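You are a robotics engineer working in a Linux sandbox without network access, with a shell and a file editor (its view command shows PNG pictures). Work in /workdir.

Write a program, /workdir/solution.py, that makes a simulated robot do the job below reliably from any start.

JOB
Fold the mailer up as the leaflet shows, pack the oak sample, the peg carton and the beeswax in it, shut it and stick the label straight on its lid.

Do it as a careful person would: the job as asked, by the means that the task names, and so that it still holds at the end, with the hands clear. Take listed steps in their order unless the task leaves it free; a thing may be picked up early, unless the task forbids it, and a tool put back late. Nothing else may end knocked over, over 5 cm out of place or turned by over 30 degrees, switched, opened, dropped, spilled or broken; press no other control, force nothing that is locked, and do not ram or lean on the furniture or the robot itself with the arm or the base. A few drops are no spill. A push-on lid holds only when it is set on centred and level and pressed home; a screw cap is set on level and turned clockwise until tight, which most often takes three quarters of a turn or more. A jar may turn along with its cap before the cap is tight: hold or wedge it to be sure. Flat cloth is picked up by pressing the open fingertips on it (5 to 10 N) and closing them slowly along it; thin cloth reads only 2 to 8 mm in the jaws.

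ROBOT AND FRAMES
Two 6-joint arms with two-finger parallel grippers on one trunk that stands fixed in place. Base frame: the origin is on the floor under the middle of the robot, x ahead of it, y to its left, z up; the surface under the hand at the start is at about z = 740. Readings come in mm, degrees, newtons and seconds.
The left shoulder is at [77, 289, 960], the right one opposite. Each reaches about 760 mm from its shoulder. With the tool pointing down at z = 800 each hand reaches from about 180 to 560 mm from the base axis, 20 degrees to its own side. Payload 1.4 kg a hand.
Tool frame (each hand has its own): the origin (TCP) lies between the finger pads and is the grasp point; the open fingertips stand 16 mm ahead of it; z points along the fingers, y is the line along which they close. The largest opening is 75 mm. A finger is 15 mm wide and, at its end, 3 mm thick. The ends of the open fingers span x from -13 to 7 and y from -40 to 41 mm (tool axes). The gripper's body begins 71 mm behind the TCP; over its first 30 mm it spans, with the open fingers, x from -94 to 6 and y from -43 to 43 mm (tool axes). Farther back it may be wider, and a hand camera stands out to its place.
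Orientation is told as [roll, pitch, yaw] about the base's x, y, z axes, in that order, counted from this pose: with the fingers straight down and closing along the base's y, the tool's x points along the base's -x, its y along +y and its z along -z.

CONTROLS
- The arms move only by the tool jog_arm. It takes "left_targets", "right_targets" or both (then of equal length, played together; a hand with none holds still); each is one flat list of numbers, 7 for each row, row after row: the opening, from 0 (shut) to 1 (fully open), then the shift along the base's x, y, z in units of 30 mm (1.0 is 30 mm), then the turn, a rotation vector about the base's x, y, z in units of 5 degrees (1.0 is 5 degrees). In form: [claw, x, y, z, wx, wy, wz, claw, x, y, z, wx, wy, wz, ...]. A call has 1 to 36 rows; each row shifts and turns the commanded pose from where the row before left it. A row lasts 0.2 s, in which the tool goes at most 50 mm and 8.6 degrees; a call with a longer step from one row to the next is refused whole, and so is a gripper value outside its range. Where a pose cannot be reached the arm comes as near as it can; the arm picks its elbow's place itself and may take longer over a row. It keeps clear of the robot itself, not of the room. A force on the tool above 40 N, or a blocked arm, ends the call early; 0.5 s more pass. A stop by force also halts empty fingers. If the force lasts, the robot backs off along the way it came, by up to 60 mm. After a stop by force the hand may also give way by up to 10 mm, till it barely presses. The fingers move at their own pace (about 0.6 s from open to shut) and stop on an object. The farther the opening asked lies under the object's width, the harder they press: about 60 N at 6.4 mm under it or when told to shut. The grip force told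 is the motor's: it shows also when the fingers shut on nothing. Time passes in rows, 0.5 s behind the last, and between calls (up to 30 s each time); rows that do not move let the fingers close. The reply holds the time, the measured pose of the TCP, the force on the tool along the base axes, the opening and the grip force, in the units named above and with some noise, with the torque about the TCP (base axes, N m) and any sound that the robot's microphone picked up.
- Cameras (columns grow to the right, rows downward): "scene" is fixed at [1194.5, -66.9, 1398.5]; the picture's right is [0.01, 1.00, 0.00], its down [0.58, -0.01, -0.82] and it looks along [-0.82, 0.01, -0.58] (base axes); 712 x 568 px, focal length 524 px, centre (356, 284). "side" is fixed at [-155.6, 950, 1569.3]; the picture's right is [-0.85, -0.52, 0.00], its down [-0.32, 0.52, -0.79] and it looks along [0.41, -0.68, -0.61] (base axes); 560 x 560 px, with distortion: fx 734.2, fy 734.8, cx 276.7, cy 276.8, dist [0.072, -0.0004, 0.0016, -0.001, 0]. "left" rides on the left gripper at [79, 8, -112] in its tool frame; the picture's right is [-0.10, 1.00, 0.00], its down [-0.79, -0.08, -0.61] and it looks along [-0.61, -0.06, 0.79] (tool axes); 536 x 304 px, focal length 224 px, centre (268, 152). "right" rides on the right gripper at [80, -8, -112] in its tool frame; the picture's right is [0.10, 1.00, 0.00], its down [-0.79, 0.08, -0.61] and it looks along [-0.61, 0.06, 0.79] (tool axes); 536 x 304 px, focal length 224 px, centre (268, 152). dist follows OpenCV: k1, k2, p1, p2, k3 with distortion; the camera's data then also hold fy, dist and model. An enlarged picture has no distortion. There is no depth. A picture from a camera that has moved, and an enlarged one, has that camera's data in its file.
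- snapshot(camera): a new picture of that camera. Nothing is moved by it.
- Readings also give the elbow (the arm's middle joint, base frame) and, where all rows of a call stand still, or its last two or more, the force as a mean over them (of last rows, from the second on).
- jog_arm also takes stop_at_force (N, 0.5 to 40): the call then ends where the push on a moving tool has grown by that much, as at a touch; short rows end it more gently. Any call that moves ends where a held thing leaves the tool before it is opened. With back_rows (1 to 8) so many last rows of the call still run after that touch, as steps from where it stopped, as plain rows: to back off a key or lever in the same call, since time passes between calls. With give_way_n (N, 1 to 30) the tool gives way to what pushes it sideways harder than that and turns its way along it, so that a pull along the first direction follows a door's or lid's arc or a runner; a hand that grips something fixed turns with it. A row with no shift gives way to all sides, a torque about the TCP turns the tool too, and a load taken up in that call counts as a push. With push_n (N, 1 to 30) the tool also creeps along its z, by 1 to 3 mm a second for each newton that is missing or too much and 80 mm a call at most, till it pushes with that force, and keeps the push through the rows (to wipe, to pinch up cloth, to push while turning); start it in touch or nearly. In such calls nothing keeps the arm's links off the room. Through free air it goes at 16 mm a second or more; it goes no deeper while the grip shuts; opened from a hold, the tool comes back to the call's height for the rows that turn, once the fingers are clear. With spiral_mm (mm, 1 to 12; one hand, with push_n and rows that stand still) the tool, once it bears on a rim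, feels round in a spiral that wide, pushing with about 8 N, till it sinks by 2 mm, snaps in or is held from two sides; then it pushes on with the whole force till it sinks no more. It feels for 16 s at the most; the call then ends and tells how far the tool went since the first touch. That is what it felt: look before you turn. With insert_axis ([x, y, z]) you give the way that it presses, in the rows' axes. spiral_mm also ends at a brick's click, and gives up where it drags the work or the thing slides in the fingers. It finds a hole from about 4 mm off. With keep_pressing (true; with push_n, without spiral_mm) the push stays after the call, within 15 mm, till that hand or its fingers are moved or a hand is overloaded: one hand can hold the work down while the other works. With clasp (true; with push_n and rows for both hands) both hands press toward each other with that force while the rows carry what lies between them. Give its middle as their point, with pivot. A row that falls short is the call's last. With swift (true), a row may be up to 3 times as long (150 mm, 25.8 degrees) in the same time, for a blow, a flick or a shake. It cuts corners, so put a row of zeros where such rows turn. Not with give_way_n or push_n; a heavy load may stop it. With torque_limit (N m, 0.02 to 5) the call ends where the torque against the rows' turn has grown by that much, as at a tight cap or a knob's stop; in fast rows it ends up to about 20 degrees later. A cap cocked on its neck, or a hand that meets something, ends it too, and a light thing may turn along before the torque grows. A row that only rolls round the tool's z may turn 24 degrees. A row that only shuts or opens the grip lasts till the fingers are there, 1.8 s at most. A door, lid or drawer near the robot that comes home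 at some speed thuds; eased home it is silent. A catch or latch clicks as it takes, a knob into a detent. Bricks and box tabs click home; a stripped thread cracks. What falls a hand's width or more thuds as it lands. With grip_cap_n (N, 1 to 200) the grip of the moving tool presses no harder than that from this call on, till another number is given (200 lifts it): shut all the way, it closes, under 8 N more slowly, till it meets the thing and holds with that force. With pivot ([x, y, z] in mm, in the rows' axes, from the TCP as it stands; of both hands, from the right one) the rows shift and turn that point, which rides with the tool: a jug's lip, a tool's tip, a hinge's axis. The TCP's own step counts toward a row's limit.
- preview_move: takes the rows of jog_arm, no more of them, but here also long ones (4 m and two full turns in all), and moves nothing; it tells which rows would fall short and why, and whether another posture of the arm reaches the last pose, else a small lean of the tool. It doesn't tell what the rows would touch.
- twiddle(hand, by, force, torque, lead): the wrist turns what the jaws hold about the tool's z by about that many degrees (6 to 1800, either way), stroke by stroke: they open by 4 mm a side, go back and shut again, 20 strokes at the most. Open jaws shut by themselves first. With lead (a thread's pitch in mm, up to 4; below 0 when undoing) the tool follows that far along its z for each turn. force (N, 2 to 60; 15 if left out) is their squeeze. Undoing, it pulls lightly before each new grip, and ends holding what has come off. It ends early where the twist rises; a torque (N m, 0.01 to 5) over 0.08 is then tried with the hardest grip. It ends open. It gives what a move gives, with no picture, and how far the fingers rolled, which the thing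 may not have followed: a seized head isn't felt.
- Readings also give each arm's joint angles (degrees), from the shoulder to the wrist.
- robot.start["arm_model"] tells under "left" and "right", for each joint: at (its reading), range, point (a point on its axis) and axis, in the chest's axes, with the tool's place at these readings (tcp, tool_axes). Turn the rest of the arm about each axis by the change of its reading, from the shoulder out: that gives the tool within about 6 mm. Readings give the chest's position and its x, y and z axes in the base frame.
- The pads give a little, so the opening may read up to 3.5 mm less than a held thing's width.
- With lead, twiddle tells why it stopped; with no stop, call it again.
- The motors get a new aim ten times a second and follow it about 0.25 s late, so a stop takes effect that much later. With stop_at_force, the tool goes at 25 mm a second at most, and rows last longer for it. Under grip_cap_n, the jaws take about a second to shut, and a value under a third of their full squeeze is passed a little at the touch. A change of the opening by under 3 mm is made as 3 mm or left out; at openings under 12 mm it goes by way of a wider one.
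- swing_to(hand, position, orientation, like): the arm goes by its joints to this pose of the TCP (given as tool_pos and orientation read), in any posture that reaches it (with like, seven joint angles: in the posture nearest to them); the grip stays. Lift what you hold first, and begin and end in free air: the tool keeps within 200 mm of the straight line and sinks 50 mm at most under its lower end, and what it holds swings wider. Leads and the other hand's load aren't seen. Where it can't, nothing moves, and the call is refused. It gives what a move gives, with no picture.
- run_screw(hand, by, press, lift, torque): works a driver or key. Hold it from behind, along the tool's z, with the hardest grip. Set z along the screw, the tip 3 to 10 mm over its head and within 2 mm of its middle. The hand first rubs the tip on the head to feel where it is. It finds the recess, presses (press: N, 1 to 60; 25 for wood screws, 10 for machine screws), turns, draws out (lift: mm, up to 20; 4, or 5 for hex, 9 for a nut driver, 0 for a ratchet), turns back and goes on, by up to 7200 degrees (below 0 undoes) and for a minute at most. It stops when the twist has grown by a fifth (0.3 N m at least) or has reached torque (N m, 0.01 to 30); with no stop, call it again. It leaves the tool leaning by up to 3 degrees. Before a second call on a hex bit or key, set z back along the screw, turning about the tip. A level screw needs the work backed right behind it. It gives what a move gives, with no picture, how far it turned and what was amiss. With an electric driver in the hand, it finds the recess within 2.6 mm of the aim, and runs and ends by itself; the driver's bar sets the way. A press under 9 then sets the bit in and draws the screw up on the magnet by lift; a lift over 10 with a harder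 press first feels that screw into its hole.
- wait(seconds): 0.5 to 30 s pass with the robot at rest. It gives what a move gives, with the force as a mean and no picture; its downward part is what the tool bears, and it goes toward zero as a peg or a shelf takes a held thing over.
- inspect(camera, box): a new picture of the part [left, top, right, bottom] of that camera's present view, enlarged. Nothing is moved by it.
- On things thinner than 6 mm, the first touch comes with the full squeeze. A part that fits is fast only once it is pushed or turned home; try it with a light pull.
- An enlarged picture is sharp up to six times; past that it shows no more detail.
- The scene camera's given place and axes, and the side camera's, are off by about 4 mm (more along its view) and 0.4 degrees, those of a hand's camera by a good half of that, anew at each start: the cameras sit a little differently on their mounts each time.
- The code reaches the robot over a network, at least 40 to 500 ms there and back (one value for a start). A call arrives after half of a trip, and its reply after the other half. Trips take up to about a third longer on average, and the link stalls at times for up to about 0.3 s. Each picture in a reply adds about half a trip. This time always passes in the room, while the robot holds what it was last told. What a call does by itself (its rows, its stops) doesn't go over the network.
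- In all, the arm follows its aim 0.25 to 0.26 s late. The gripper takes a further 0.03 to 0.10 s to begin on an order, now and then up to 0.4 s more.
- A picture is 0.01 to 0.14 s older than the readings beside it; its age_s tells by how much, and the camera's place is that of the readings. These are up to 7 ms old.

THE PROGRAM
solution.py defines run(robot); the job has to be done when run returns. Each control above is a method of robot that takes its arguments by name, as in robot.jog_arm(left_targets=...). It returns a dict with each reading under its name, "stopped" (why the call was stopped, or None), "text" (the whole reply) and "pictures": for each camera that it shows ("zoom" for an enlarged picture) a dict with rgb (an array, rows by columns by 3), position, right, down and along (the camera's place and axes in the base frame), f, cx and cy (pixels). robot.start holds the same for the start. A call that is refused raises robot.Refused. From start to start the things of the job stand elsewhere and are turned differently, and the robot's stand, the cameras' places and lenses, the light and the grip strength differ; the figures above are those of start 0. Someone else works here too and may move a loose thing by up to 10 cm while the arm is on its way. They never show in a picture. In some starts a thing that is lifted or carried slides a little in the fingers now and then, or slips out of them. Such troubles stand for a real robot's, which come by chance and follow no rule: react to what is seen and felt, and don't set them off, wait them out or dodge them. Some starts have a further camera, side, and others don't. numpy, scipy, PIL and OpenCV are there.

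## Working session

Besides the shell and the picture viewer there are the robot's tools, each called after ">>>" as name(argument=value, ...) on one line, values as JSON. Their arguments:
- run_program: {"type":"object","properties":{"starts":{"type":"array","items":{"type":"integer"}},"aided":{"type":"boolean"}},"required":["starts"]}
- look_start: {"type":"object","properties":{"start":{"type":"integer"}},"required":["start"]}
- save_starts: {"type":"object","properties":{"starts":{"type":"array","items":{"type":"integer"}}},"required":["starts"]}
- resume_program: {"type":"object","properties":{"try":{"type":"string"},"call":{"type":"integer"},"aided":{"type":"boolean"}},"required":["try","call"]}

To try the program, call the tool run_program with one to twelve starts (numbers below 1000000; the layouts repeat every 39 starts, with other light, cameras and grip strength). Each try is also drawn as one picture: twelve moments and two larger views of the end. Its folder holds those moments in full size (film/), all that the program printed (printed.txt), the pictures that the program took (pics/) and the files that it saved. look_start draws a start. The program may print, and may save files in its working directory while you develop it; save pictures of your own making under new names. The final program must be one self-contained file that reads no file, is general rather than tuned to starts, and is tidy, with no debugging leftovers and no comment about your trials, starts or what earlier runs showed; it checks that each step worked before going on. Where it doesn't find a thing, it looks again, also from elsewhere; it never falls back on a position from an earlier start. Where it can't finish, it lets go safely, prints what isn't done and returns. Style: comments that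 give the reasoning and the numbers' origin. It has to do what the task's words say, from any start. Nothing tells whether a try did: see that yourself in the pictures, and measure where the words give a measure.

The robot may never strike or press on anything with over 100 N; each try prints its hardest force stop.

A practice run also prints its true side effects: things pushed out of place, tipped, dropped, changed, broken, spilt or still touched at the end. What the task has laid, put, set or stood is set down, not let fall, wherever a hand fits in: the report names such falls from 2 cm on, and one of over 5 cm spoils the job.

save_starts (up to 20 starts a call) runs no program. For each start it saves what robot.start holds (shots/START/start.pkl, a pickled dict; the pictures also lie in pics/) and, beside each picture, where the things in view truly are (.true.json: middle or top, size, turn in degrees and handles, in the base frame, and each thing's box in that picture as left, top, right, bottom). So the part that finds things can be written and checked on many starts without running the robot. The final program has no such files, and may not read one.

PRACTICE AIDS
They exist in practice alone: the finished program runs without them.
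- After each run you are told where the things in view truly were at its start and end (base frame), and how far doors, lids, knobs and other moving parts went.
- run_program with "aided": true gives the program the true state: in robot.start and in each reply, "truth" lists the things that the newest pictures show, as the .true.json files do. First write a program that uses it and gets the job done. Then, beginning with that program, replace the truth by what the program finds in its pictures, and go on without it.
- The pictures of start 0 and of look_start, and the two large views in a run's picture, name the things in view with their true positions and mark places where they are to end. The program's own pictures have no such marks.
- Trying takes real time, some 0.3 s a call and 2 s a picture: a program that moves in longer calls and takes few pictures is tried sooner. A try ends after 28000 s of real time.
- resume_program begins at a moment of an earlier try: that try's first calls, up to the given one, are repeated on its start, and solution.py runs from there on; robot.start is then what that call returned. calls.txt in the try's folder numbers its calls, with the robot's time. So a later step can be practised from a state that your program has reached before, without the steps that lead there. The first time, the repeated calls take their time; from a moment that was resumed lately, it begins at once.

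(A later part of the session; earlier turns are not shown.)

```bash
cd /workdir; cat src/b_see.py src/c_world.py src/e_work.py
```

```text
# ---------------------------------------------------------------- pictures

def balanced(rgb):
    """Takes out a camera's colour cast: the wooden table gets 0.68 of its red as blue, the card 2.2 times."""
    red, green, blue = rgb[::3, ::3].reshape(-1, 3).T + 1
    tints = []
    for ratio, kind in ((0.68, (red > 1.2 * blue) & (red > 70) & (green > 0.75 * red) & (green < 0.97 * red)),
                        (2.2, (blue > 1.65 * red) & (blue > 55) & (green > 1.25 * red))):
        if kind.mean() > 0.03:
            tints.append(np.median(blue[kind] / red[kind]) / ratio)
    tint = np.clip(np.mean(tints), 0.8, 1.25) if tints else 1.0
    return rgb * np.float32([tint ** 0.5, 1, tint ** -0.5])


class View:
    """A picture with its camera."""

    def __init__(self, picture):
        self.rgb = balanced(np.asarray(picture["rgb"]).astype(np.float32))
        axes = np.array([picture["right"], picture["down"], picture["along"]], float).T
        self.told = pose(Rotation.from_matrix(axes).as_matrix(), picture["position"])
        self.camera = self.told
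        self.f = np.array([picture["f"], picture.get("fy", picture["f"])])
        self.centre = np.array([picture["cx"], picture["cy"]]) - 0.5
        self.dist = picture.get("dist")
        self.size = np.array(self.rgb.shape[1::-1])

    def project(self, points):
        d = apply(inverse(self.camera), points)
        xy = d[..., :2] / np.maximum(d[..., 2:], 1e-3)
        if self.dist is not None:
            k1, k2, p1, p2, k3 = self.dist
            x, y = xy[..., 0], xy[..., 1]
            r2 = np.minimum(x * x + y * y, 2.0)
            k = 1 + r2 * (k1 + r2 * (k2 + r2 * k3))
            xy = np.stack([x * k + 2 * p1 * x * y + p2 * (r2 + 2 * x * x),
                           y * k + 2 * p2 * x * y + p1 * (r2 + 2 * y * y)], -1)
        return xy * self.f + self.centre

    def depth(self, points):
        return (np.asarray(points, float) - self.camera[:3, 3]) @ self.camera[:3, 2]

    def shows(self, points, margin=0):
        p = self.project(points)
        return (self.depth(points) > 30) & np.all((p >= margin) & (p <= self.size - 1 - margin), -1)


def pick(image, pixels):
    """The image's values at a table of pixels; not a number outside of it."""
    p = np.clip(pixels, -99, 9999).astype(np.float32)
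    return cv2.remap(image, p[..., 0], p[..., 1], cv2.INTER_LINEAR,
                     borderMode=cv2.BORDER_CONSTANT, borderValue=(np.nan,) * 3)


def robust_step(J, misses, width, prior, start):
    """Least squares that pays little heed to misses far over `width`; `prior` pulls start + step to zero."""
    step = np.zeros(len(start))
    for _ in range(6):
        weight = 1 / (1 + ((misses - J @ step) / width) ** 2) ** 2 / (2 * width) ** 2
        information = J.T @ (J * weight[:, None]) + prior
        step = np.linalg.solve(information, J.T @ (weight * misses) - prior @ start)
    return step, information


def nominal_mount(hand):
    s = 1 if hand == "left" else -1
    axes = [[-0.0975 * s, 0.9952, 0], [-0.7871, -0.077 * s, -0.612], [-0.6091, -0.0597 * s, 0.7908]]
    return pose(Rotation.from_matrix(np.array(axes).T).as_matrix(), (79.5, 7.75 * s, -111.35))


# A finger's outline as its camera sees it, in tool axes with y counted from the pad.
FINGER_BACK = [(6, y, z) for y, z in ((2.67, 14), (3.01, 12), (3.35, 10), (3.89, 7), (4.42, 4), (5.14, 0), (5.84, -4),
                                      (6.55, -8), (7.51, -12), (9.15, -16), (10.83, -20), (12.51, -24), (14.18, -28))]
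FINGER_PAD = [(x, 0, z) for x, z in ((-8.12, 13), (-9.93, 11), (-12.52, 8), (-16.12, 4), (-19.13, 0), (-21.68, -4),
                                     (-24.24, -8), (-26.82, -12), (-29.42, -16), (-31.94, -20))]
FINGER_END = [(6, 1.5, 15.49)]


def find_mount(view, hand):
    """Where the camera truly sits in the tool's frame, from the outline of the dark, fully open fingers."""
    nominal = nominal_mount(hand)
    bright = view.rgb.max(2)
    lines = [(np.array(line) + 37.5 * Y) * (1, s, 1) for s in (1, -1) for line in (FINGER_BACK, FINGER_PAD, FINGER_END)]
    view.camera = nominal
    normals = []
    for line, sense in zip(lines, (1, -1, 0, -1, 1, 0)):
        across = np.gradient(view.project(line), axis=0)[:, ::-1] * (1, -1) if sense else np.array([[0, -1.0]])
        normals += [unit(a) * (sense * np.sign(a[0]) or 1) for a in across]
    points, normals = np.concatenate(lines), np.array(normals)

    def pixels(error):
        view.camera = nudge(error, nominal[:3, 3]) @ nominal
        return view.project(points)

    error = np.zeros(6)
    for reach in (14, 12, 8, 4, 2):
        p = pixels(error)
        steps = np.arange(-reach - 3, reach + 3.1, 0.5)
        line = pick(bright, p[:, None] + normals[:, None] * steps[:, None])
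        rise = line[:, 4:] - line[:, :-4]
        contrast = rise / (line[:, :-4] + 15)
        near = contrast[:, 3:-3].argmax(1)[:, None] + np.arange(7)
        weight = np.maximum(np.take_along_axis(rise, near, 1), 1e-3) ** 2
        misses = (weight * steps[near + 2]).sum(1) / weight.sum(1)
        J = np.stack([((pixels(error + e / 20) - p) * normals).sum(1) * 20 for e in np.eye(6)], 1)
        clear = contrast.max(1) > 0.15
        error = error + robust_step(J[clear], misses[clear], reach / 8,
                                    np.diag(np.array([3, 3, 3, 0.2, 0.2, 0.2]) ** -2), error)[0]
    return nudge(error, nominal[:3, 3]) @ nominal, np.mean(clear & (np.abs(misses) < 0.6))


def hand_mask(view, tool, width):
    """The part of a picture that a gripper covers."""
    mask = np.zeros(view.size[::-1], np.uint8)
    blade = np.array([(7, -1, 17), (7, 4, 17), (-8, -1, 17), (7, 10, -12), (7, 31, -62), (-57, -1, -26), (7, -1, -62),
                      (-98, -1, -44), (-98, 28, -62), (-98, -1, -62)]) + width / 2 * Y
    body = [(x, y, z) for x in (7, -98) for y in (-56, 56) for z in (-60, -100)]
    for part in (blade, blade * (1, -1, 1), body):
        points = apply(tool, part)
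        if view.depth(points).min() > 5:
            hull = cv2.convexHull(np.round(np.clip(view.project(points), -3000, 3000)).astype(np.int32))
            cv2.fillConvexPoly(mask, hull, 1)
    return mask


def card_votes(view):
    """At half size: 1 where a view shows blue card, -1 where it shows wood, 0 where the robot may be in the way."""
    red, _, blue = cv2.resize(view.rgb, None, fx=0.5, fy=0.5, interpolation=cv2.INTER_AREA).transpose(2, 0, 1)
    return (blue > 1.45 * red + 3).astype(np.float32) - (red > 1.2 * blue + 3)


def silhouette(view, frames, shape):
    """The half-size pixels that the blank covers."""
    mask = np.zeros(shape, np.uint8)
    for name, frame in frames.items():
        corners = apply(frame, PANELS[name][3])
        if view.depth(corners).min() > 10:
            cv2.fillPoly(mask, [np.round(view.project(corners) * 4 - 2).astype(np.int32)], 1, shift=3)
    return mask


def first_card(frames, eye, points):
    """How far beyond each point the ray from the eye first meets the blank (mm; below 0 in front of it)."""
    nearest = np.full(len(points), np.inf)
    for k, frame in enumerate(frames.values()):
        back = inverse(frame)
        origin, rays = apply(back, eye), (points - eye) @ back[:3, :3].T
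        t = (CARD / 2 - origin[2]) / np.where(np.abs(rays[:, 2]) < 1e-6, 1e-6, rays[:, 2])
        hit = (t > 0) & (owner_at(origin + rays * t[:, None]) == k + 1)
        nearest[hit] = np.minimum(nearest[hit], t[hit])
    return (nearest - 1) * np.linalg.norm(points - eye, axis=1)


class Edges:
    """The blank's edges that a view should show, and where it does show them."""

    def __init__(self, view, frames, hidden):
        eye = view.camera[:3, 3]
        T = np.array(list(frames.values()))[EDGE_PANEL]
        middle = np.einsum("nij,nj->ni", T[:, :3, :3], EDGE_POINT) + T[:, :3, 3]
        out = np.einsum("nij,nj->ni", T[:, :3, :3], EDGE_NORMAL)
        sight = (eye - middle) / np.linalg.norm(eye - middle, axis=1, keepdims=True)
        facing = (sight * T[:, :3, 2]).sum(1)
        points = middle + T[:, :3, 2] * np.sign(facing)[:, None] * CARD / 2
        across = np.cross(np.cross(T[:, :3, 2], out), sight)
        across /= np.maximum(np.linalg.norm(across, axis=1, keepdims=True), 1e-9)
        across *= np.sign((across * out).sum(1))[:, None]
        scale = view.f[0] / np.maximum(view.depth(points), 1)
        # Against more card an edge shows only by its brown cut face, if that is over a pixel wide.
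        gap = np.maximum(3.5, 2.5 / scale)[:, None]
        bare = np.isinf(first_card(frames, eye, points + across * gap))
        cut_width = -CARD * np.sign(facing) * (across * T[:, :3, 2]).sum(1) * scale
        keep = view.shows(points, 4) & (np.abs(facing) > 0.17) & (first_card(frames, eye, points) > -4)
        keep &= bare | (EDGE_CUT & (cut_width > 1.2))
        pixels = view.project(points)
        ij = np.clip(np.round(pixels), 0, view.size - 1).astype(int)
        keep &= hidden[ij[:, 1], ij[:, 0]] == 0
        self.panel, self.points, self.bare = EDGE_PANEL[keep], points[keep], bare[keep]
        self.pixels = pixels[keep]
        along = view.project(self.points + np.cross(T[keep, :3, 2], out[keep]) / 10) - self.pixels
        normal = along[:, ::-1] * (1, -1) / np.maximum(np.linalg.norm(along, axis=1, keepdims=True), 1e-9)
        # Pixels along the normal for each millimetre that a point moves along x, y and z.
        slope = np.stack([((view.project(self.points + e / 10) - self.pixels) * normal).sum(1) * 10 for e in (X, Y, Z)], 1)
        sense = np.sign((slope * across[keep]).sum(1))[:, None]
        self.normal, self.scale = normal * sense, np.linalg.norm(slope, axis=1)
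        self.across = slope * sense / self.scale[:, None]

    def search(self, view, reach):
        """For each point, how many mm outward the nearest end of the blue lies, and whether there is one in reach."""
        n = int(min(self.scale.max() * reach, 100)) + 8
        steps = np.arange(-n, n + 1)
        line = pick(view.rgb, self.pixels[:, None] + self.normal[:, None] * steps[:, None])
        # Wood and cut edges have 0.68 of their red as blue, so this is near zero on both.
        blue = line[..., 2] - 0.68 * line[..., 0]
        card = line[..., 2] > 1.45 * line[..., 0] + 3
        warm = line[..., 0] > 1.12 * line[..., 2] + 2
        k = np.arange(3, len(steps) - 7)
        level = np.where(self.bare, 0.5, 0.62)[:, None] * (blue[:, k - 2] + blue[:, k - 3]) / 2
        edge = card[:, k - 2] & card[:, k - 3] & (blue[:, k] >= level) & (blue[:, k + 1] < level)
        # Grey beyond an edge is the robot in front of the card; but behind the raised lid there may be anything.
        warm |= ~card & (self.bare & (self.points[:, 2] > TABLE + 100))[:, None]
        edge &= np.where(self.bare[:, None], warm[:, k + 2] | warm[:, k + 4] | warm[:, k + 7],
                         warm[:, k + 1] | warm[:, k + 2] | card[:, k + 4] | card[:, k + 7])
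        distance = np.where(edge, np.abs(steps[k] + 0.5), np.inf)
        best, rows = distance.argmin(1), np.arange(len(distance))
        a, b = blue[rows, k[best]], blue[rows, k[best] + 1]
        offset = steps[k[best]] + (a - level[rows, best]) / np.maximum(a - b, 1e-3)
        found = distance.min(1) < np.maximum(self.scale * reach, 2)
        return np.where(found, offset, 0) / self.scale, found


# ---------------------------------------------------------------- what is known

class World:
    """A Kalman filter over the errors of both arms, the fixed cameras, the mailer's place and its creases."""

    def __init__(self, start):
        self.chains = {hand: Chain(start, hand) for hand in HANDS}
        spread = {"mailer": [30, 30, 10], "creases": [0.2] * len(CREASES)}
        for hand in HANDS:
            spread[hand, "joints"] = [1, 1.5, 1.5, 3, 3, 3]
            spread[hand, "base"] = [10, 10, 8, 0.7, 0.7, 0.7]
            spread[hand, "tool"] = [1, 1, 1]
            spread[hand, "sag"] = [0.15, 0.15, 0.2]
            spread[hand, "play"] = [0.04, 0.03, 0.03, 0.07, 0.07, 0.07]
            spread[hand, "drift"] = DRIFT
        for camera in ("scene", "side"):
            spread[camera] = [5, 5, 5, 0.4, 0.4, 0.4]
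        ends = np.cumsum([len(s) for s in spread.values()])
        self.at = {key: np.arange(end - len(s), end) for (key, s), end in zip(spread.items(), ends)}
        self.x = np.zeros(ends[-1])
        self.P = np.diag(np.concatenate(list(spread.values())) ** 2.0)
        for hand in HANDS:
            self.x[self.at[hand, "sag"]] = (0.28, 0.1, 0.42)
            self.x[self.at[hand, "play"]] = (-0.14, -0.02, 0, -0.03, -0.04, -0.08)
        self.mounts = {hand: nominal_mount(hand) for hand in HANDS}
        self.last_seen_at = {hand: self.chains[hand].at for hand in HANDS}

    def floor(self):
        x, y, yaw = self.x[self.at["mailer"]]
        return shift(x, y, TABLE) @ spin(Z, yaw)

    def angles(self):
        return dict(zip(CREASES, self.x[self.at["creases"]]))

    def frames(self):
        return panel_frames(self.floor(), self.angles())

    def reset(self, index, values, spread):
        self.x[index] = values
        self.P[index, :] = self.P[:, index] = 0
        self.P[index, index] = np.square(spread)

    def index(self, crease):
        return self.at["creases"][CREASES.index(crease)]

    def expect(self, crease, angle, spread):
        self.reset([self.index(crease)], angle, spread)

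    def loosen(self, mm, degrees):
        """The mailer may have slid by about that much."""
        index = self.at["mailer"]
        self.P[index, index] += np.square([mm, mm, degrees])

    def sag(self, hand, q):
        """What each of the three pitch joints bears: the reach of the next joint's middle, in units of 250 mm."""
        tool, points, axes = self.chains[hand].forward(q)
        middles = np.array([points[3], (points[3] + points[5]) / 2, (points[5] + tool[:3, 3]) / 2])
        return np.cross(middles - points[1:4], -Z) @ axes[1] / (250, 250, 100)

    def correction(self, hand, q, way):
        """The pose that carries the tool from where it is read to where it is."""
        chain, x, at = self.chains[hand], self.x, self.at
        error = x[at[hand, "joints"]] + x[at[hand, "drift"]] + x[at[hand, "play"]] * way
        error[1:4] += x[at[hand, "sag"]] * self.sag(hand, q)
        return (nudge(x[at[hand, "base"]], chain.points[0]) @ chain.forward(q + error)[0]
                @ shift(*x[at[hand, "tool"]]) @ inverse(chain.forward(q)[0]))

    def place(self, view):
        """Sets the view's camera; returns a point and how the camera moves about it with each unknown."""
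        A = np.zeros((6, len(self.x)))
        if view.name not in HANDS:
            about = view.told[:3, 3]
            view.camera = nudge(self.x[self.at[view.name]], about) @ view.told
            A[:, self.at[view.name]] = np.eye(6)
            return about, A
        hand, chain = view.name, self.chains[view.name]
        tool = self.correction(hand, view.q, view.way) @ view.told @ inverse(nominal_mount(hand))
        view.camera = tool @ self.mounts[hand]
        J = chain.jacobian(view.q)
        A[:, self.at[hand, "joints"]] = A[:, self.at[hand, "drift"]] = J
        A[:, self.at[hand, "sag"]] = J[:, 1:4] * self.sag(hand, view.q)
        A[:, self.at[hand, "play"]] = J * view.way
        A[:, self.at[hand, "base"]] = np.eye(6)
        A[:3, self.at[hand, "base"][3:]] = np.radians(np.cross(np.eye(3), tool[:3, 3] - chain.points[0])).T
        A[:3, self.at[hand, "tool"]] = tool[:3, :3]
        return tool[:3, 3], A

    def wander(self, hand, q):
        """The part of an arm's error that no model holds fades as the arm leaves the place where it was seen."""
        kept = 0.8 * np.exp(-np.linalg.norm(q - self.last_seen_at[hand]) / 60)
        index = self.at[hand, "drift"]
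        self.x[index] *= kept
        self.P[index, :] *= kept
        self.P[:, index] *= kept
        self.P[index, index] += (1 - kept ** 2) * np.square(DRIFT)
        self.last_seen_at[hand] = q

    def misses(self, view, reach):
        """How far the view's edges lie from where they are expected, and how the unknowns move them."""
        about, A = self.place(view)
        frames = self.frames()
        edges = Edges(view, frames, view.hidden)
        if len(edges.points) == 0:
            return edges, np.zeros((0, len(self.x))), np.zeros(0), np.zeros(0, bool)
        misses, found = edges.search(view, reach)
        points, across = edges.points, edges.across
        J = -np.hstack([across, np.radians(np.cross(points - about, across))]) @ A
        J[:, self.at["mailer"]] = np.c_[across[:, :2], np.radians(np.cross(points - frames["floor"][:3, 3], across)[:, 2])]
        for k, name in enumerate(CREASES):
            _, at, axis, _ = PANELS[name]
            rides = np.array([name in lineage(panel) for panel in PANELS])[edges.panel]
            moment = np.radians(np.cross(points - apply(frames[name], at), across)) @ frames[name][:3, :3] @ axis
            J[:, self.at["creases"][k]] = moment * rides
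        return edges, J, misses, found

    def search(self, views, choices):
        """Tries each unknown's values (index -> values) in turn, and keeps those whose silhouette covers most card."""
        votes = [card_votes(view) for view in views]

        def score(index, value):
            self.x[index] = value
            frames = self.frames()
            return sum(cv2.mean(vote * silhouette(view, frames, vote.shape))[0] for view, vote in zip(views, votes))

        for index, values in list(choices.items()) * min(len(choices), 3):
            # Of values that look alike, the one that was expected wins.
            values = sorted([self.x[index], *values], key=lambda value: abs(value - self.x[index]))
            self.x[index] = values[int(np.argmax([score(index, value) - 2e-6 * k for k, value in enumerate(values)]))]

    def fit(self, views, reaches=(12, 8, 5, 3, 2, 2)):
        """Moves the unknowns till the blank's edges lie on those in the views. Returns the share that does."""
        for view in views:
            if view.name in HANDS:
                self.wander(view.name, view.q)
        before, prior = self.x.copy(), np.linalg.inv(self.P)
        for reach in reaches:
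            parts = [self.misses(view, reach) for view in views]
            J, misses, found = (np.concatenate([part[k] for part in parts]) for k in (1, 2, 3))
            step, information = robust_step(J[found], misses[found], reach / 3, prior, self.x - before)
            self.x = self.x + step
        self.P = np.linalg.inv(information)
        for view in views:
            self.place(view)
        good = found & (np.abs(misses - J @ step) < 1.2)
        return good.sum(), len(good)


DRIFT = [0.08, 0.1, 0.1, 0.2, 0.2, 0.2]


# ---------------------------------------------------------------- folding

def hinge(crease, angle):
    _, at, axis, _ = PANELS[crease]
    return spin(axis, angle, at)


def steps(first, last, size=14):
    return np.linspace(first, last, int(abs(last - first) / size) + 2)


def blend(x, knots, *rows):
    """Each row's value at x, of values told at the knots."""
    return [np.interp(x, knots, row) for row in rows]


OTHER = {"left": "right", "right": "left"}
NOTHING = np.zeros(3)
# A right fit finds 35 to 80 % of the edges (the arms hide the rest), a wrong one under 15 %.
FITS = 0.27
PARKED = aim((200, -10, 100), 0, (20, 0), OPEN)


class Worker(Rig):
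    """Moves about the mailer. All are told in its frame, as for the right hand; the left mirrors them."""

    def placed(self, hand, aims):
        return [(a.mirrored() if hand == "left" else a).moved(self.world.floor()) for a in aims]

    def own(self, hand):
        """The hand's last aim, as the moves tell it."""
        last = self.arms[hand].aim.moved(inverse(self.world.floor()))
        return last.mirrored() if hand == "left" else last

    def angle(self, crease):
        return self.world.angles()[crease]

    def panel(self, hand, name, changed=()):
        """A panel's frame as the hand's moves tell it, with some creases at other angles than now."""
        angles = {crease.replace(hand, "right") if hand in crease else crease.replace("right", "left"): angle
                  for crease, angle in self.world.angles().items()}
        return panel_frames(np.eye(4), {**angles, **dict(changed)})[name]

    def move(self, hand, *aims, **options):
        self.go(**options, **{hand: self.placed(hand, aims)})

    def press(self, hand, *aims, speed=50, rest=0, **options):
        return self.play({hand: self.placed(hand, aims)}, speed, rest, **options)

    def park(self, *hands):
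        paths = {}
        for hand in hands:
            now = self.own(hand).but(force=NOTHING)
            height = apply(now.tool, now.at)[2]
            paths[hand] = self.placed(hand, [now.moved(shift(z=max(105 - height, 0))), PARKED])
        self.go(**paths)
        for hand in hands:
            if self.arms[hand].adrift:
                self.anchor(hand)

    def survey(self, ranges=(), slid=3, cameras=HANDS):
        """Looks how the mailer lies; `ranges` tell between which angles the creases that were worked on may be."""
        world, views = self.world, [self.view(name) for name in cameras]
        ranges, before, tries = dict(ranges), (world.x.copy(), world.P.copy()), []
        for reach in (slid, max(slid, 25), 70):
            world.x, world.P = before[0].copy(), before[1].copy()
            for view in views:
                world.place(view)
            choices = {index: world.x[index] + np.linspace(-1, 1, 15 if reach < 40 else 29) * span
                       for index, span in zip(world.at["mailer"], (reach, reach, reach / 2)) if reach > 5}
            choices.update({world.index(crease): steps(*span, 2.5) for crease, span in ranges.items()})
            world.search(views, choices)
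            for crease in ranges:
                world.expect(crease, self.angle(crease), 4)
            world.loosen(min(reach, 20), min(reach, 20) / 3)
            good, sought = world.fit(views)
            tries.append((good / max(sought, 60), world.x, world.P))
            if tries[-1][0] > FITS:
                break
        share, world.x, world.P = max(tries, key=lambda tried: tried[0])
        return share

    def hold(self, hand, spot, camera, lean, width=0, force=22):
        """Presses the mailer on the table with the fingertips."""
        down = touch((*spot, CARD), -Z, camera, lean, width)
        self.move(hand, down.moved(shift(z=105)), down.moved(shift(z=6)))
        self.press(hand, down, down.but(force=-force * Z), speed=70)

    def let_go(self, hand):
        self.press(hand, self.own(hand).but(force=NOTHING), speed=100)
        self.park(hand)
```

```bash
cd /workdir; cat src/f_push.py src/g_fold.py
```

```text
# ---------------------------------------------------------------- pushing the blank to where it can be worked on
# Places on the table are complex numbers here (x + iy); a lie is the blank's place and its turn, of length 1.

SIDE = {"left": 1, "right": -1}
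# Where the blank's friction acts and its radius of gyration, from the area of its panels.
FRICTION_MIDDLE, FRICTION_RADIUS = 50j, 165.0
# Edges that a fingertip can push on, with their inward normals; the last three rise with the lid.
PUSH_SITES = [(236, -1), (207 + 54j, -1j), (207 - 54j, 1j), (45 - 127.5j, 1j), (144 - 86j, -1),
              (144 + 86j, -1), (141 + 197j, -1), (131 + 117.5j, -0.47 - 0.88j)]
RUN_UP = 19.0


def flat(points):
    return np.asarray(points)[..., 0] + 1j * np.asarray(points)[..., 1]


def bearing(z):
    return np.degrees(np.angle(z))


def heading(degrees):
    return np.exp(1j * np.radians(degrees))


def pushed(site, force, travel):
    """The blank's shift and turn, in its own frame, while a fingertip that sticks at `site` travels so far."""
    rate = (np.conj(site - FRICTION_MIDDLE) * force).imag / FRICTION_RADIUS ** 2 + 1e-9
    turn = np.exp(1j * rate * travel / np.abs(force + 1j * rate * (site - FRICTION_MIDDLE)))
    return (force - 1j * rate * FRICTION_MIDDLE) * (turn - 1) / (1j * rate), turn


def apart(place, turn, goals):
    """How far each lie is from the nearest of the goals."""
    middles = [p + r * FRICTION_MIDDLE for p, r in ((place, turn), goals)]
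    return np.hypot(np.abs(middles[0][..., None] - middles[1]),
                    FRICTION_RADIUS * np.angle(turn[..., None] / goals[1])).min(-1)


class Room:
    """How far each place on the table is from the nearest of some outlines, each widened by its own margin."""

    def __init__(self, outlines):
        self.distance = np.full((300, 500), 999, np.float32)
        for outline, margin in outlines:
            free = np.ones((300, 500), np.uint8)
            cv2.fillPoly(free, [np.round(np.c_[outline.imag / 4 + 250, outline.real / 4]).astype(np.int32)], 0)
            signed = cv2.distanceTransform(free, cv2.DIST_L2, 5) - cv2.distanceTransform(1 - free, cv2.DIST_L2, 5)
            self.distance = np.minimum(self.distance, 4 * signed - margin)

    def __call__(self, z):
        return self.distance[np.clip(z.real / 4 + 0.5, 0, 299).astype(int), np.clip(z.imag / 4 + 250.5, 0, 499).astype(int)]


class Pusher(Worker):
    def lie(self):
        x, y, yaw = self.world.x[self.world.at["mailer"]]
        return np.array([x + 1j * y]), np.array([heading(yaw)])

    def footprint(self):
        """Points on the blank's outline, seen from above, that are low enough to meet the feeder."""
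        frames = np.array(list(panel_frames(np.eye(4), self.world.angles()).values()))[EDGE_PANEL]
        points = (np.einsum("nij,nj->ni", frames[:, :3, :3], EDGE_POINT) + frames[:, :3, 3])[EDGE_CUT]
        return flat(points[points[:, 2] < 85][::7])

    def reach(self, hand, z):
        """By how many mm an upright hand's place on the table is within its reach and clear of the crossbar."""
        distance = np.abs(z - flat(self.arms[hand].chain.points[0]))
        return np.min([505 - distance, distance - 215, z.real - 232, SIDE[hand] * z.imag + 90], 0)

    def next_push(self, goals, within):
        """The first push of the shortest series that a beam search finds toward one of the goals."""
        sites = PUSH_SITES[:5] if self.angle("back") > 5 else PUSH_SITES
        sites = sites + [(-np.conj(site), -np.conj(normal)) for site, normal in sites]
        pushes = np.array([(site, normal, normal * heading(slant), travel) for site, normal in sites
                           for slant in (-18, 0, 18) for travel in (10, 18, 28, 40, 54, 70, 88, 108)])
        site, normal, force, travel = pushes.T
        for_blank, for_hand = Room(self.outlines(8, 12)), Room(self.outlines(32, 65))
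        outline = self.footprint()
        place, turn = self.lie()
        # What is too near already may stay so, but get no nearer.
        least = min(for_blank(place + turn * outline).min() - 1, 0)
        first, best = None, (np.inf, None)
        for depth in range(7):
            p, r = place[:, None], turn[:, None]
            lies = [(p + r * step, r * spun) for step, spun in (pushed(site, force, travel.real * k) for k in (0.5, 1))]
            tips = np.array([p + r * (site - RUN_UP * normal)] + [p2 + r2 * (site - 7 * normal) for p2, r2 in lies])
            fine = (np.max([self.reach(hand, tips).min(0) for hand in HANDS], 0) > 0) & (for_hand(tips).min(0) > 0)
            parent, action = np.nonzero(fine & (lies[1][0].real > 255))
            fine = np.min([for_blank(p2[parent, action, None] + r2[parent, action, None] * outline).min(1)
                           for p2, r2 in lies], 0) >= least
            parent, action = parent[fine], action[fine]
            if len(parent) == 0:
                break
            place, turn = (part[parent, action] for part in lies[1])
            left = apart(place, turn, goals)
            # Of series that end alike, the one whose first push gains most is the least hurt by a surprise.
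            first = np.c_[action, left] if first is None else first[parent]
            cost = np.maximum(left, 0.7 * within) + 0.12 * first[:, 1]
            order = np.argsort(cost)
            if cost[order[0]] + 0.7 * within * depth < best[0]:
                best = cost[order[0]] + 0.7 * within * depth, int(first[order[0], 0])
            if left[order[0]] < 0.7 * within:
                break
            cells = np.round(np.c_[place.real, place.imag, np.angle(turn) * FRICTION_RADIUS][order] / 14)
            kept = order[np.sort(np.unique(cells, axis=0, return_index=True)[1])[:120]]
            place, turn, first = place[kept], turn[kept], first[kept]
        if best[1] is None:
            raise Hindered("no edge of the blank can be pushed")
        return pushes[best[1]]

    def push_blank(self, site, normal, force, travel):
        (place,), (turn,) = self.lie()
        step, spun = pushed(site, force, np.linspace(0, travel.real, 5))
        tips = place + turn * np.r_[site - RUN_UP * normal, step + spun * (site - 7 * normal)]
        hand = max(HANDS, key=lambda hand: self.reach(hand, tips).min())
        # The camera points outward, as far as the wrist turns; the 4 degrees of lean keep the tip from riding up.
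        arm_bearing = SIDE[hand] * bearing(tips.mean() - flat(self.arms[hand].chain.points[0]))
        camera, lean = SIDE[hand] * max(90, arm_bearing + 80), 4 * turn * normal
        ways = np.gradient(tips) / np.abs(np.gradient(tips))
        path = [touch((tip.real, tip.imag, TABLE), -Z, camera, (lean.real, lean.imag), 0,
                      (2.5 * way.real, 2.5 * way.imag, -2)) for tip, way in zip(tips, ways)]
        start = path[0].but(force=NOTHING)
        self.stand_by(OTHER[hand])
        self.go(**{hand: [start.moved(shift(z=95)), start.moved(shift(z=5))]}, within=2.5)
        self.push(50, 1, **{hand: [start.but(force=-3 * Z)]})
        self.push(60, 1, **{hand: path[1:]})
        back = path[-1].but(force=NOTHING).moved(shift(-6 * ways[-1].real, -6 * ways[-1].imag, 3))
        self.go(**{hand: [back, back.moved(shift(z=110))]})
        place, turn = place + turn * step[-1], turn * spun[-1]
        self.world.reset(self.world.at["mailer"], (place.real, place.imag, bearing(turn)), (3, 3, 1))
        self.say(f'push {hand} {site} {force:.1f} {travel.real} -> {place:.0f} {bearing(turn):.0f}')
        self.survey((), 12 + travel.real / 3, (hand, "scene"))

    def bring(self, goals, within=14):
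        """Pushes the blank till it lies near one of the goals (x, y, yaw)."""
        goals = flat(goals), heading(np.array(goals)[:, 2])
        for _ in range(24):
            if apart(*self.lie(), goals)[0] < within:
                return
            self.push_blank(*self.next_push(goals, within))
        raise Hindered("the blank could not be pushed to a place where it can be folded")

    def stand_by(self, *hands):
        """Takes hands up and out to their own sides."""
        paths = {}
        for hand in hands:
            now, aside = self.arms[hand].aim.but(force=NOTHING), aim((330, 330 * SIDE[hand], 880), 120 * SIDE[hand], (0, 15 * SIDE[hand]), OPEN)
            if np.abs(between(now.tool, aside.tool)).max() > 1:
                paths[hand] = [now.moved(shift(z=max(860 - now.tool[2, 3], 0))), aside]
        if paths:
            self.go(**paths)


# ---------------------------------------------------------------- folding

TOWARD = {"back": 1, "front": -1}


# A point on the cut edge of each panel that has to come up off the table.
EDGES = {"back ear": (144, 88), "front ear": (144, -88), "outer": (235.3, 0)}


class Folder(Pusher):
    def pad(self, hand, crease, angle, overlap, along=0.0, across=0.0):
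        """The outer finger's pad on the cut edge of an ear or side flap; from 35 degrees on it slips down behind it."""
        frame = self.panel(hand, "right " + crease, {"right " + crease: angle})
        lean = np.interp(angle, (10, 60), (18 if crease == "outer" else 8, 27))
        overlap = np.interp(angle, (35, 70), (overlap, 10))
        return hooked(frame, EDGES[crease], -X, -90, (lean, 0), (0, -16, 16.3), overlap, along, across, 32)

    def take_edge(self, hand, ear):
        """Brings the pad to bear on the edge, as low as the table lets it. Returns how far it reaches under the edge."""
        rest = self.angle(f"{hand} {ear}")
        overlap = np.clip(apply(self.panel(hand, "right " + ear), (*EDGES[ear], 0))[2], 0, 10)
        on = self.pad(hand, ear, rest, overlap)
        clear, down = on.moved(shift(overlap / 2 - 0.5)).but(40), -3 * Z * (overlap < 10)
        self.move(hand, clear.moved(shift(z=5)), speed=80, within=1)
        self.press(hand, clear.but(force=down), speed=30, rest=1)
        self.press(hand, on.but(force=down / 3 - 3.5 * X), speed=30, rest=1); self.show("edge", hand)
        return rest, overlap

    def fold_ear(self, hand, ear):
        """Folds an ear flat on its wall, from where it springs back upright. The pad's friction lifts a flat edge only
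        till it pops over, at some 20 degrees; but the crease then keeps it a few mm up, and the pad gets a better hold."""
        name = f"{hand} {ear}"
        self.hold(OTHER[hand], *(((70, 37), 0, (30, -2)) if ear == "back ear" else ((76, -39), 0, (33, 2))))
        over = self.pad(hand, ear, 0, 0).but(40).moved(shift(4, 0, 25))
        self.move(hand, over.moved(shift(z=85)))
        for _ in range(10):
            self.move(hand, over)
            self.survey({name: (0, 30)}, 1)
            rest, overlap = self.take_edge(hand, ear)
            top = 174 if overlap > 2.8 else 24
            path = [self.pad(hand, ear, a, overlap, np.interp(a, (30, 75), (3.5, 0)), 1.2) for a in steps(rest, top, 10)[1:]]
            self.press(hand, *path[:2], speed=50)
            self.press(hand, *path[2:], *[self.pad(hand, ear, top, 10, 0, 4)] * (top > 90), speed=70, rest=1); self.show("top", hand)
            if top < 90:
                self.move(hand, path[-1].but(40, NOTHING).moved(shift(14, 0, 5)))
                continue
            back = [self.pad(hand, ear, a, 10) for a in steps(top, 82, 25)]
            self.press(hand, *back, back[-1].moved(shift(15)), speed=170)
            self.move(hand, over.moved(shift(25, 0, 60)))
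            self.world.expect(name, 93, 4)
            self.survey({name: (0, 100)})
            if self.angle(name) > 80:
                self.park(hand)
                return self.let_go(OTHER[hand])
        raise Hindered(f"the {name} did not come up")

    def crease_flap(self, hand):
        """A side flap is too stiff for the pad's friction. The other hand lifts the blank by the ear next to it, so
        that the pad gets well under the flap's edge, and sets it down again."""
        other, ear = OTHER[hand], self.angle(f"{hand} front ear")

        def holding(angle, height=0.0, force=0.0):
            jaws = aim(apply(hinge("left front ear", angle), (-133, -100, CARD / 2)), -90, (angle - 90, 0), 0, -force * Z, (0, 0, 10))
            # The blank tips about its far corner, the line from the wing to the tuck flap, 377 mm from the ear.
            return jaws.moved(spin(unit((-71, 84, 0)), np.degrees(height / 377), (141, 214, 0)))

        self.stand_by(hand)
        self.pinch(other, holding(104).moved(shift(0.8 * (ear - 104))), 200)
        self.press(other, holding(112), holding(112, 40, -1), speed=80, rest=1); self.show("lifted", other)
        on = self.pad(hand, "outer", 17, 13).moved(shift(5))
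        self.move(hand, on.but(44).moved(shift(6, 0, 50)), on.but(44).moved(shift(6)), within=2)
        self.press(hand, on.but(force=-3 * X), speed=40, rest=1); self.show("edge", hand)
        self.play({other: self.placed(other, [holding(112), holding(112, 0, 8)]),
                   hand: self.placed(hand, [self.pad(hand, "outer", 22, 13, 3, 1.2)])}, 50, 1); self.show("down", hand, other)
        self.press(hand, *[self.pad(hand, "outer", a, 13, np.interp(a, (30, 75), (3, 0)), 1.2) for a in steps(22, 60, 10)[1:]], speed=70, rest=1)
        self.show("top", hand, other)
        back = [self.pad(hand, "outer", a, 13) for a in steps(60, 20)]
        self.press(hand, *back, back[-1].but(44).moved(shift(8)), speed=120)
        self.stand_by(hand)
        self.press(other, holding(102, 0, 4), speed=100)
        self.unpinch(other)
        self.park(hand)
        self.world.expect(f"{hand} outer", 24, 4)
        self.survey({f"{hand} outer": (0, 40), f"{hand} front ear": (80, 105)}, 8)

    def pinching(self, wall, angle, lean, width=0.0, press=0.0, turn=0.0):
        """The jaws round the corner of an ear; they push toward the wall's crease (`press`) and round it (`turn`)."""
        s = TOWARD[wall]
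        point = apply(hinge(wall, angle), (88.5, s * 106, 44.5))
        radius = unit((point - (0, s * 59, CARD / 2)) * (0, 1, 1))
        return aim(point, -90, (0, lean), width, turn * np.cross(s * X, radius) - press * radius, (0, 0, 10))

    def pinch(self, hand, around, grip):
        around = around.but(34, NOTHING)
        self.move(hand, around.moved(shift(0, -20, 70)), around, within=2)
        self.press(hand, around.but(0), rest=9, grip_cap_n=grip); self.show("pinched", hand)

    def unpinch(self, hand):
        loose = self.own(hand).but(force=NOTHING)
        self.press(hand, loose, speed=100)
        self.press(hand, loose.but(30), rest=2, grip_cap_n=200)
        tip = apply(loose.tool, (0, 0, 16))
        away = max(np.degrees(np.arcsin(-loose.tool[1, 2])), 0)
        self.move(hand, loose.but(30).moved(shift(0, -30, 40) @ spin(X, away, tip)))
        self.park(hand)

    def raise_front(self, hand):
        """Sets the front wall upright by its ear. The lid leaves no room to turn the hand with it, so the ear turns
        between jaws that barely press."""
        rest = self.angle("front")

        def pinching(angle):
            turn = np.interp(angle, (rest - 10, 10 + 1.8 * rest), (0, 5.5))
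            return self.pinching("front", angle, np.interp(angle, (rest, 91), (-24, -12)), 0, 0, turn)

        self.pinch(hand, pinching(rest), 4)
        self.press(hand, *[pinching(a) for a in steps(rest, 95, 10)], speed=60); self.show("front", hand)
        self.press(hand, pinching(95).moved(shift(z=-6)).but(force=-12 * Z), rest=1); self.show("up", hand)

    def stroke(self, hand, wall, last, lean):
        """Turns a wall on to `last` degrees by a firm grip on its ear, taken with the given lean, and keeps hold of it.
        The hand turns with the wall and presses down beside the crease, so that the blank needs no other hold."""
        first, s = self.angle(wall), TOWARD[wall]

        def turned(angle, force, torque=300.0):
            tool = self.pinching(wall, first, lean).moved(hinge(wall, angle - first)).tool
            return Aim(tool, 0, -force * Z, apply(inverse(tool), (88.5, s * (59 - torque / force), 0)))

        self.pinch(hand, self.pinching(wall, first, lean), 200)
        if self.arms[OTHER[hand]].aim.width == 0:
            self.press(hand, turned(first, 4, 150), speed=60)
            self.unpinch(OTHER[hand])
        self.press(hand, *[turned(a, np.interp(a, (30, 90), (4, 10))) for a in steps(first, last, 8)[1:]], speed=50, rest=1)
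        self.show(f"{wall} {last}", hand)
        self.world.expect(wall, last - 1, 2)
        self.survey({wall: (last - 15, last + 5)}, 8)

    def crease_front(self):
        self.stroke("right", "front", 33, -5)
        self.stroke("left", "front", 70, -16)
        self.stroke("right", "front", 94, -20)
        self.unpinch("right")
        self.world.expect("front", 45, 4)
        self.survey({"front": (20, 70)}, 6)

    def bend_lid_back(self, hand):
        def pushing(angle, force):
            frame = self.panel(hand, "lid", {"lid": angle})
            return touch(apply(frame, (68, 215, CARD)), -frame[:3, 2], -34, (16, -26), 0, -force * frame[:3, 2])

        near = pushing(0, 0).moved(shift(y=-20))
        self.move(hand, near.moved(shift(60, -30, 20)), near)
        self.press(hand, *[pushing(a, 2) for a in steps(0, -66)], speed=80, rest=1); self.show("bent", hand, OTHER[hand])
        self.press(hand, *[pushing(a, 0) for a in steps(-66, -15)], near, near.moved(shift(60, -30, 0)), speed=170)
        self.park(hand)
        self.survey({"lid": (-50, 5), "back": (50, 70)}, 6)

    def astride(self, tilt, force=0.0, height=66.7):
        """The open fingers on the top edges of both ears, or with a tilt on the back one alone."""
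        level = aim((88.5, 0, height), 0, (20, 0), 65, at=(-0.7, 0, 16.3))
        tilted = level.moved(spin(-X, tilt, (0, 35, height)))
        return Aim(tilted.tool, 65, -force * Z, (-0.7, -35 if tilt else -3, 16.3))

    def close_walls(self, hand):
        other = OTHER[hand]
        down = self.astride(9)
        self.move(other, down.moved(shift(20, -10, 50)), down.moved(shift(z=8)), within=1.5)
        self.press(other, down, self.astride(9, 16), speed=40, rest=1); self.show("landed", other)
        self.unpinch(hand); self.show("alone", other)
        self.survey({"back": (60, 95), "lid": (-60, 0)}, 4)
        self.raise_front(hand)
        self.press(other, self.astride(0, 22), speed=30, rest=1); self.show("both", other)
        self.unpinch(hand); self.show("alone", other)
        self.survey({"back": (60, 95), "front": (40, 95), "lid": (-60, 0)}, 4)

    def rolled(self, hand, outer, top, inner):
        return self.panel(hand, "right inner", {"right outer": outer, "right top": top, "right inner": inner})

    def roll_side(self, hand):
        def pushing(outer, top, inner, force):
            frame = self.rolled(hand, outer, top, inner)
            lean = blend(top + inner, (0, 66, 90, 180), (24, 20, 20, 0), (-6, -18, -18, -8))
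            point = apply(frame, (np.interp(inner, (0, 90), (221, 211)), -19, 0))
            width = OPEN if top < 90 else (np.interp(inner, (60, 90), (101, 96)) - point[0]) / cos(lean[0])
            return touch(point, frame[:3, 2], -90, lean, width, force * frame[:3, 2], 1)

        def lifting(outer, force):
            width = np.interp(outer, (45, 90), (10, OPEN))
            return hooked(self.rolled(hand, outer, 0, 0), (235.3, -12), -X, -90, (24, -6), (0, width / 2 + 4.5, 16.3), 14,
                          force * np.interp(outer, (40, 75), (1.5, 0)), force, width)

        rest = self.angle(hand + " outer")
        near = lifting(rest, 0).moved(shift(8))
        self.move(hand, near.moved(shift(10, 0, 40)), near, within=2)
        self.press(hand, *[lifting(a, np.interp(a, (rest, 85), (0.5, 1.3))) for a in steps(rest, 90)], speed=70); self.show("upright", hand)
        self.press(hand, *[pushing(90, a, 0, 2.5) for a in steps(15, 90)], speed=70); self.show("level", hand)
        self.press(hand, *[pushing(90, 90, a, 3) for a in steps(0, 45, 10)[1:]], speed=50); self.show("45", hand)
        self.press(hand, *[pushing(90, 90, a, np.interp(a, (45, 80), (3, 0))) for a in steps(45, 72, 10)[1:]], speed=50); self.show("72", hand)
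        # The tabs scrape on the floor. Rolling the squeezing hand outward draws the inner wall up by the 2 mm they need.
        for lean, grip in ((0, 18), (13, 25), (13, 200), (0, 200), (18, 200), (0, 200)):
            self.press(hand, aim((88.5, -19, 29), -90, (lean, -8), 0, -3 * Z), rest=4, grip_cap_n=grip); self.show(f"pinched {lean}", hand)
            if self.arms[hand].width < 11:
                break
        else:
            raise Hindered(f"the {hand} inner wall did not go down")
        shut = aim((89.7, -19, 29), -90, (0, -8), 32)
        self.press(hand, shut, rest=3, grip_cap_n=200); self.show("opened", hand)
        self.move(hand, shut.moved(shift(0, -15, 70)))
        for crease in ("outer", "top", "inner"):
            self.world.expect(f"{hand} {crease}", 90, 0.5)
        self.survey((), 3)
        down = aim((87, 0, 72), -90, (0, -8), 0)
        self.move(hand, down.moved(shift(z=25)), down.moved(shift(z=7)), within=1.5)
        self.press(hand, down.but(force=-13 * Z), speed=30, rest=2); self.show("home", hand)
        self.let_go(hand)

    def hold_side(self, hand):
        on = self.astride(0, 0, 73)
        self.move(hand, on.moved(shift(z=35)), on.moved(shift(z=7)), within=2)
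        self.press(hand, on, self.astride(0, 20, 73), speed=60); self.show("holds", hand)
```

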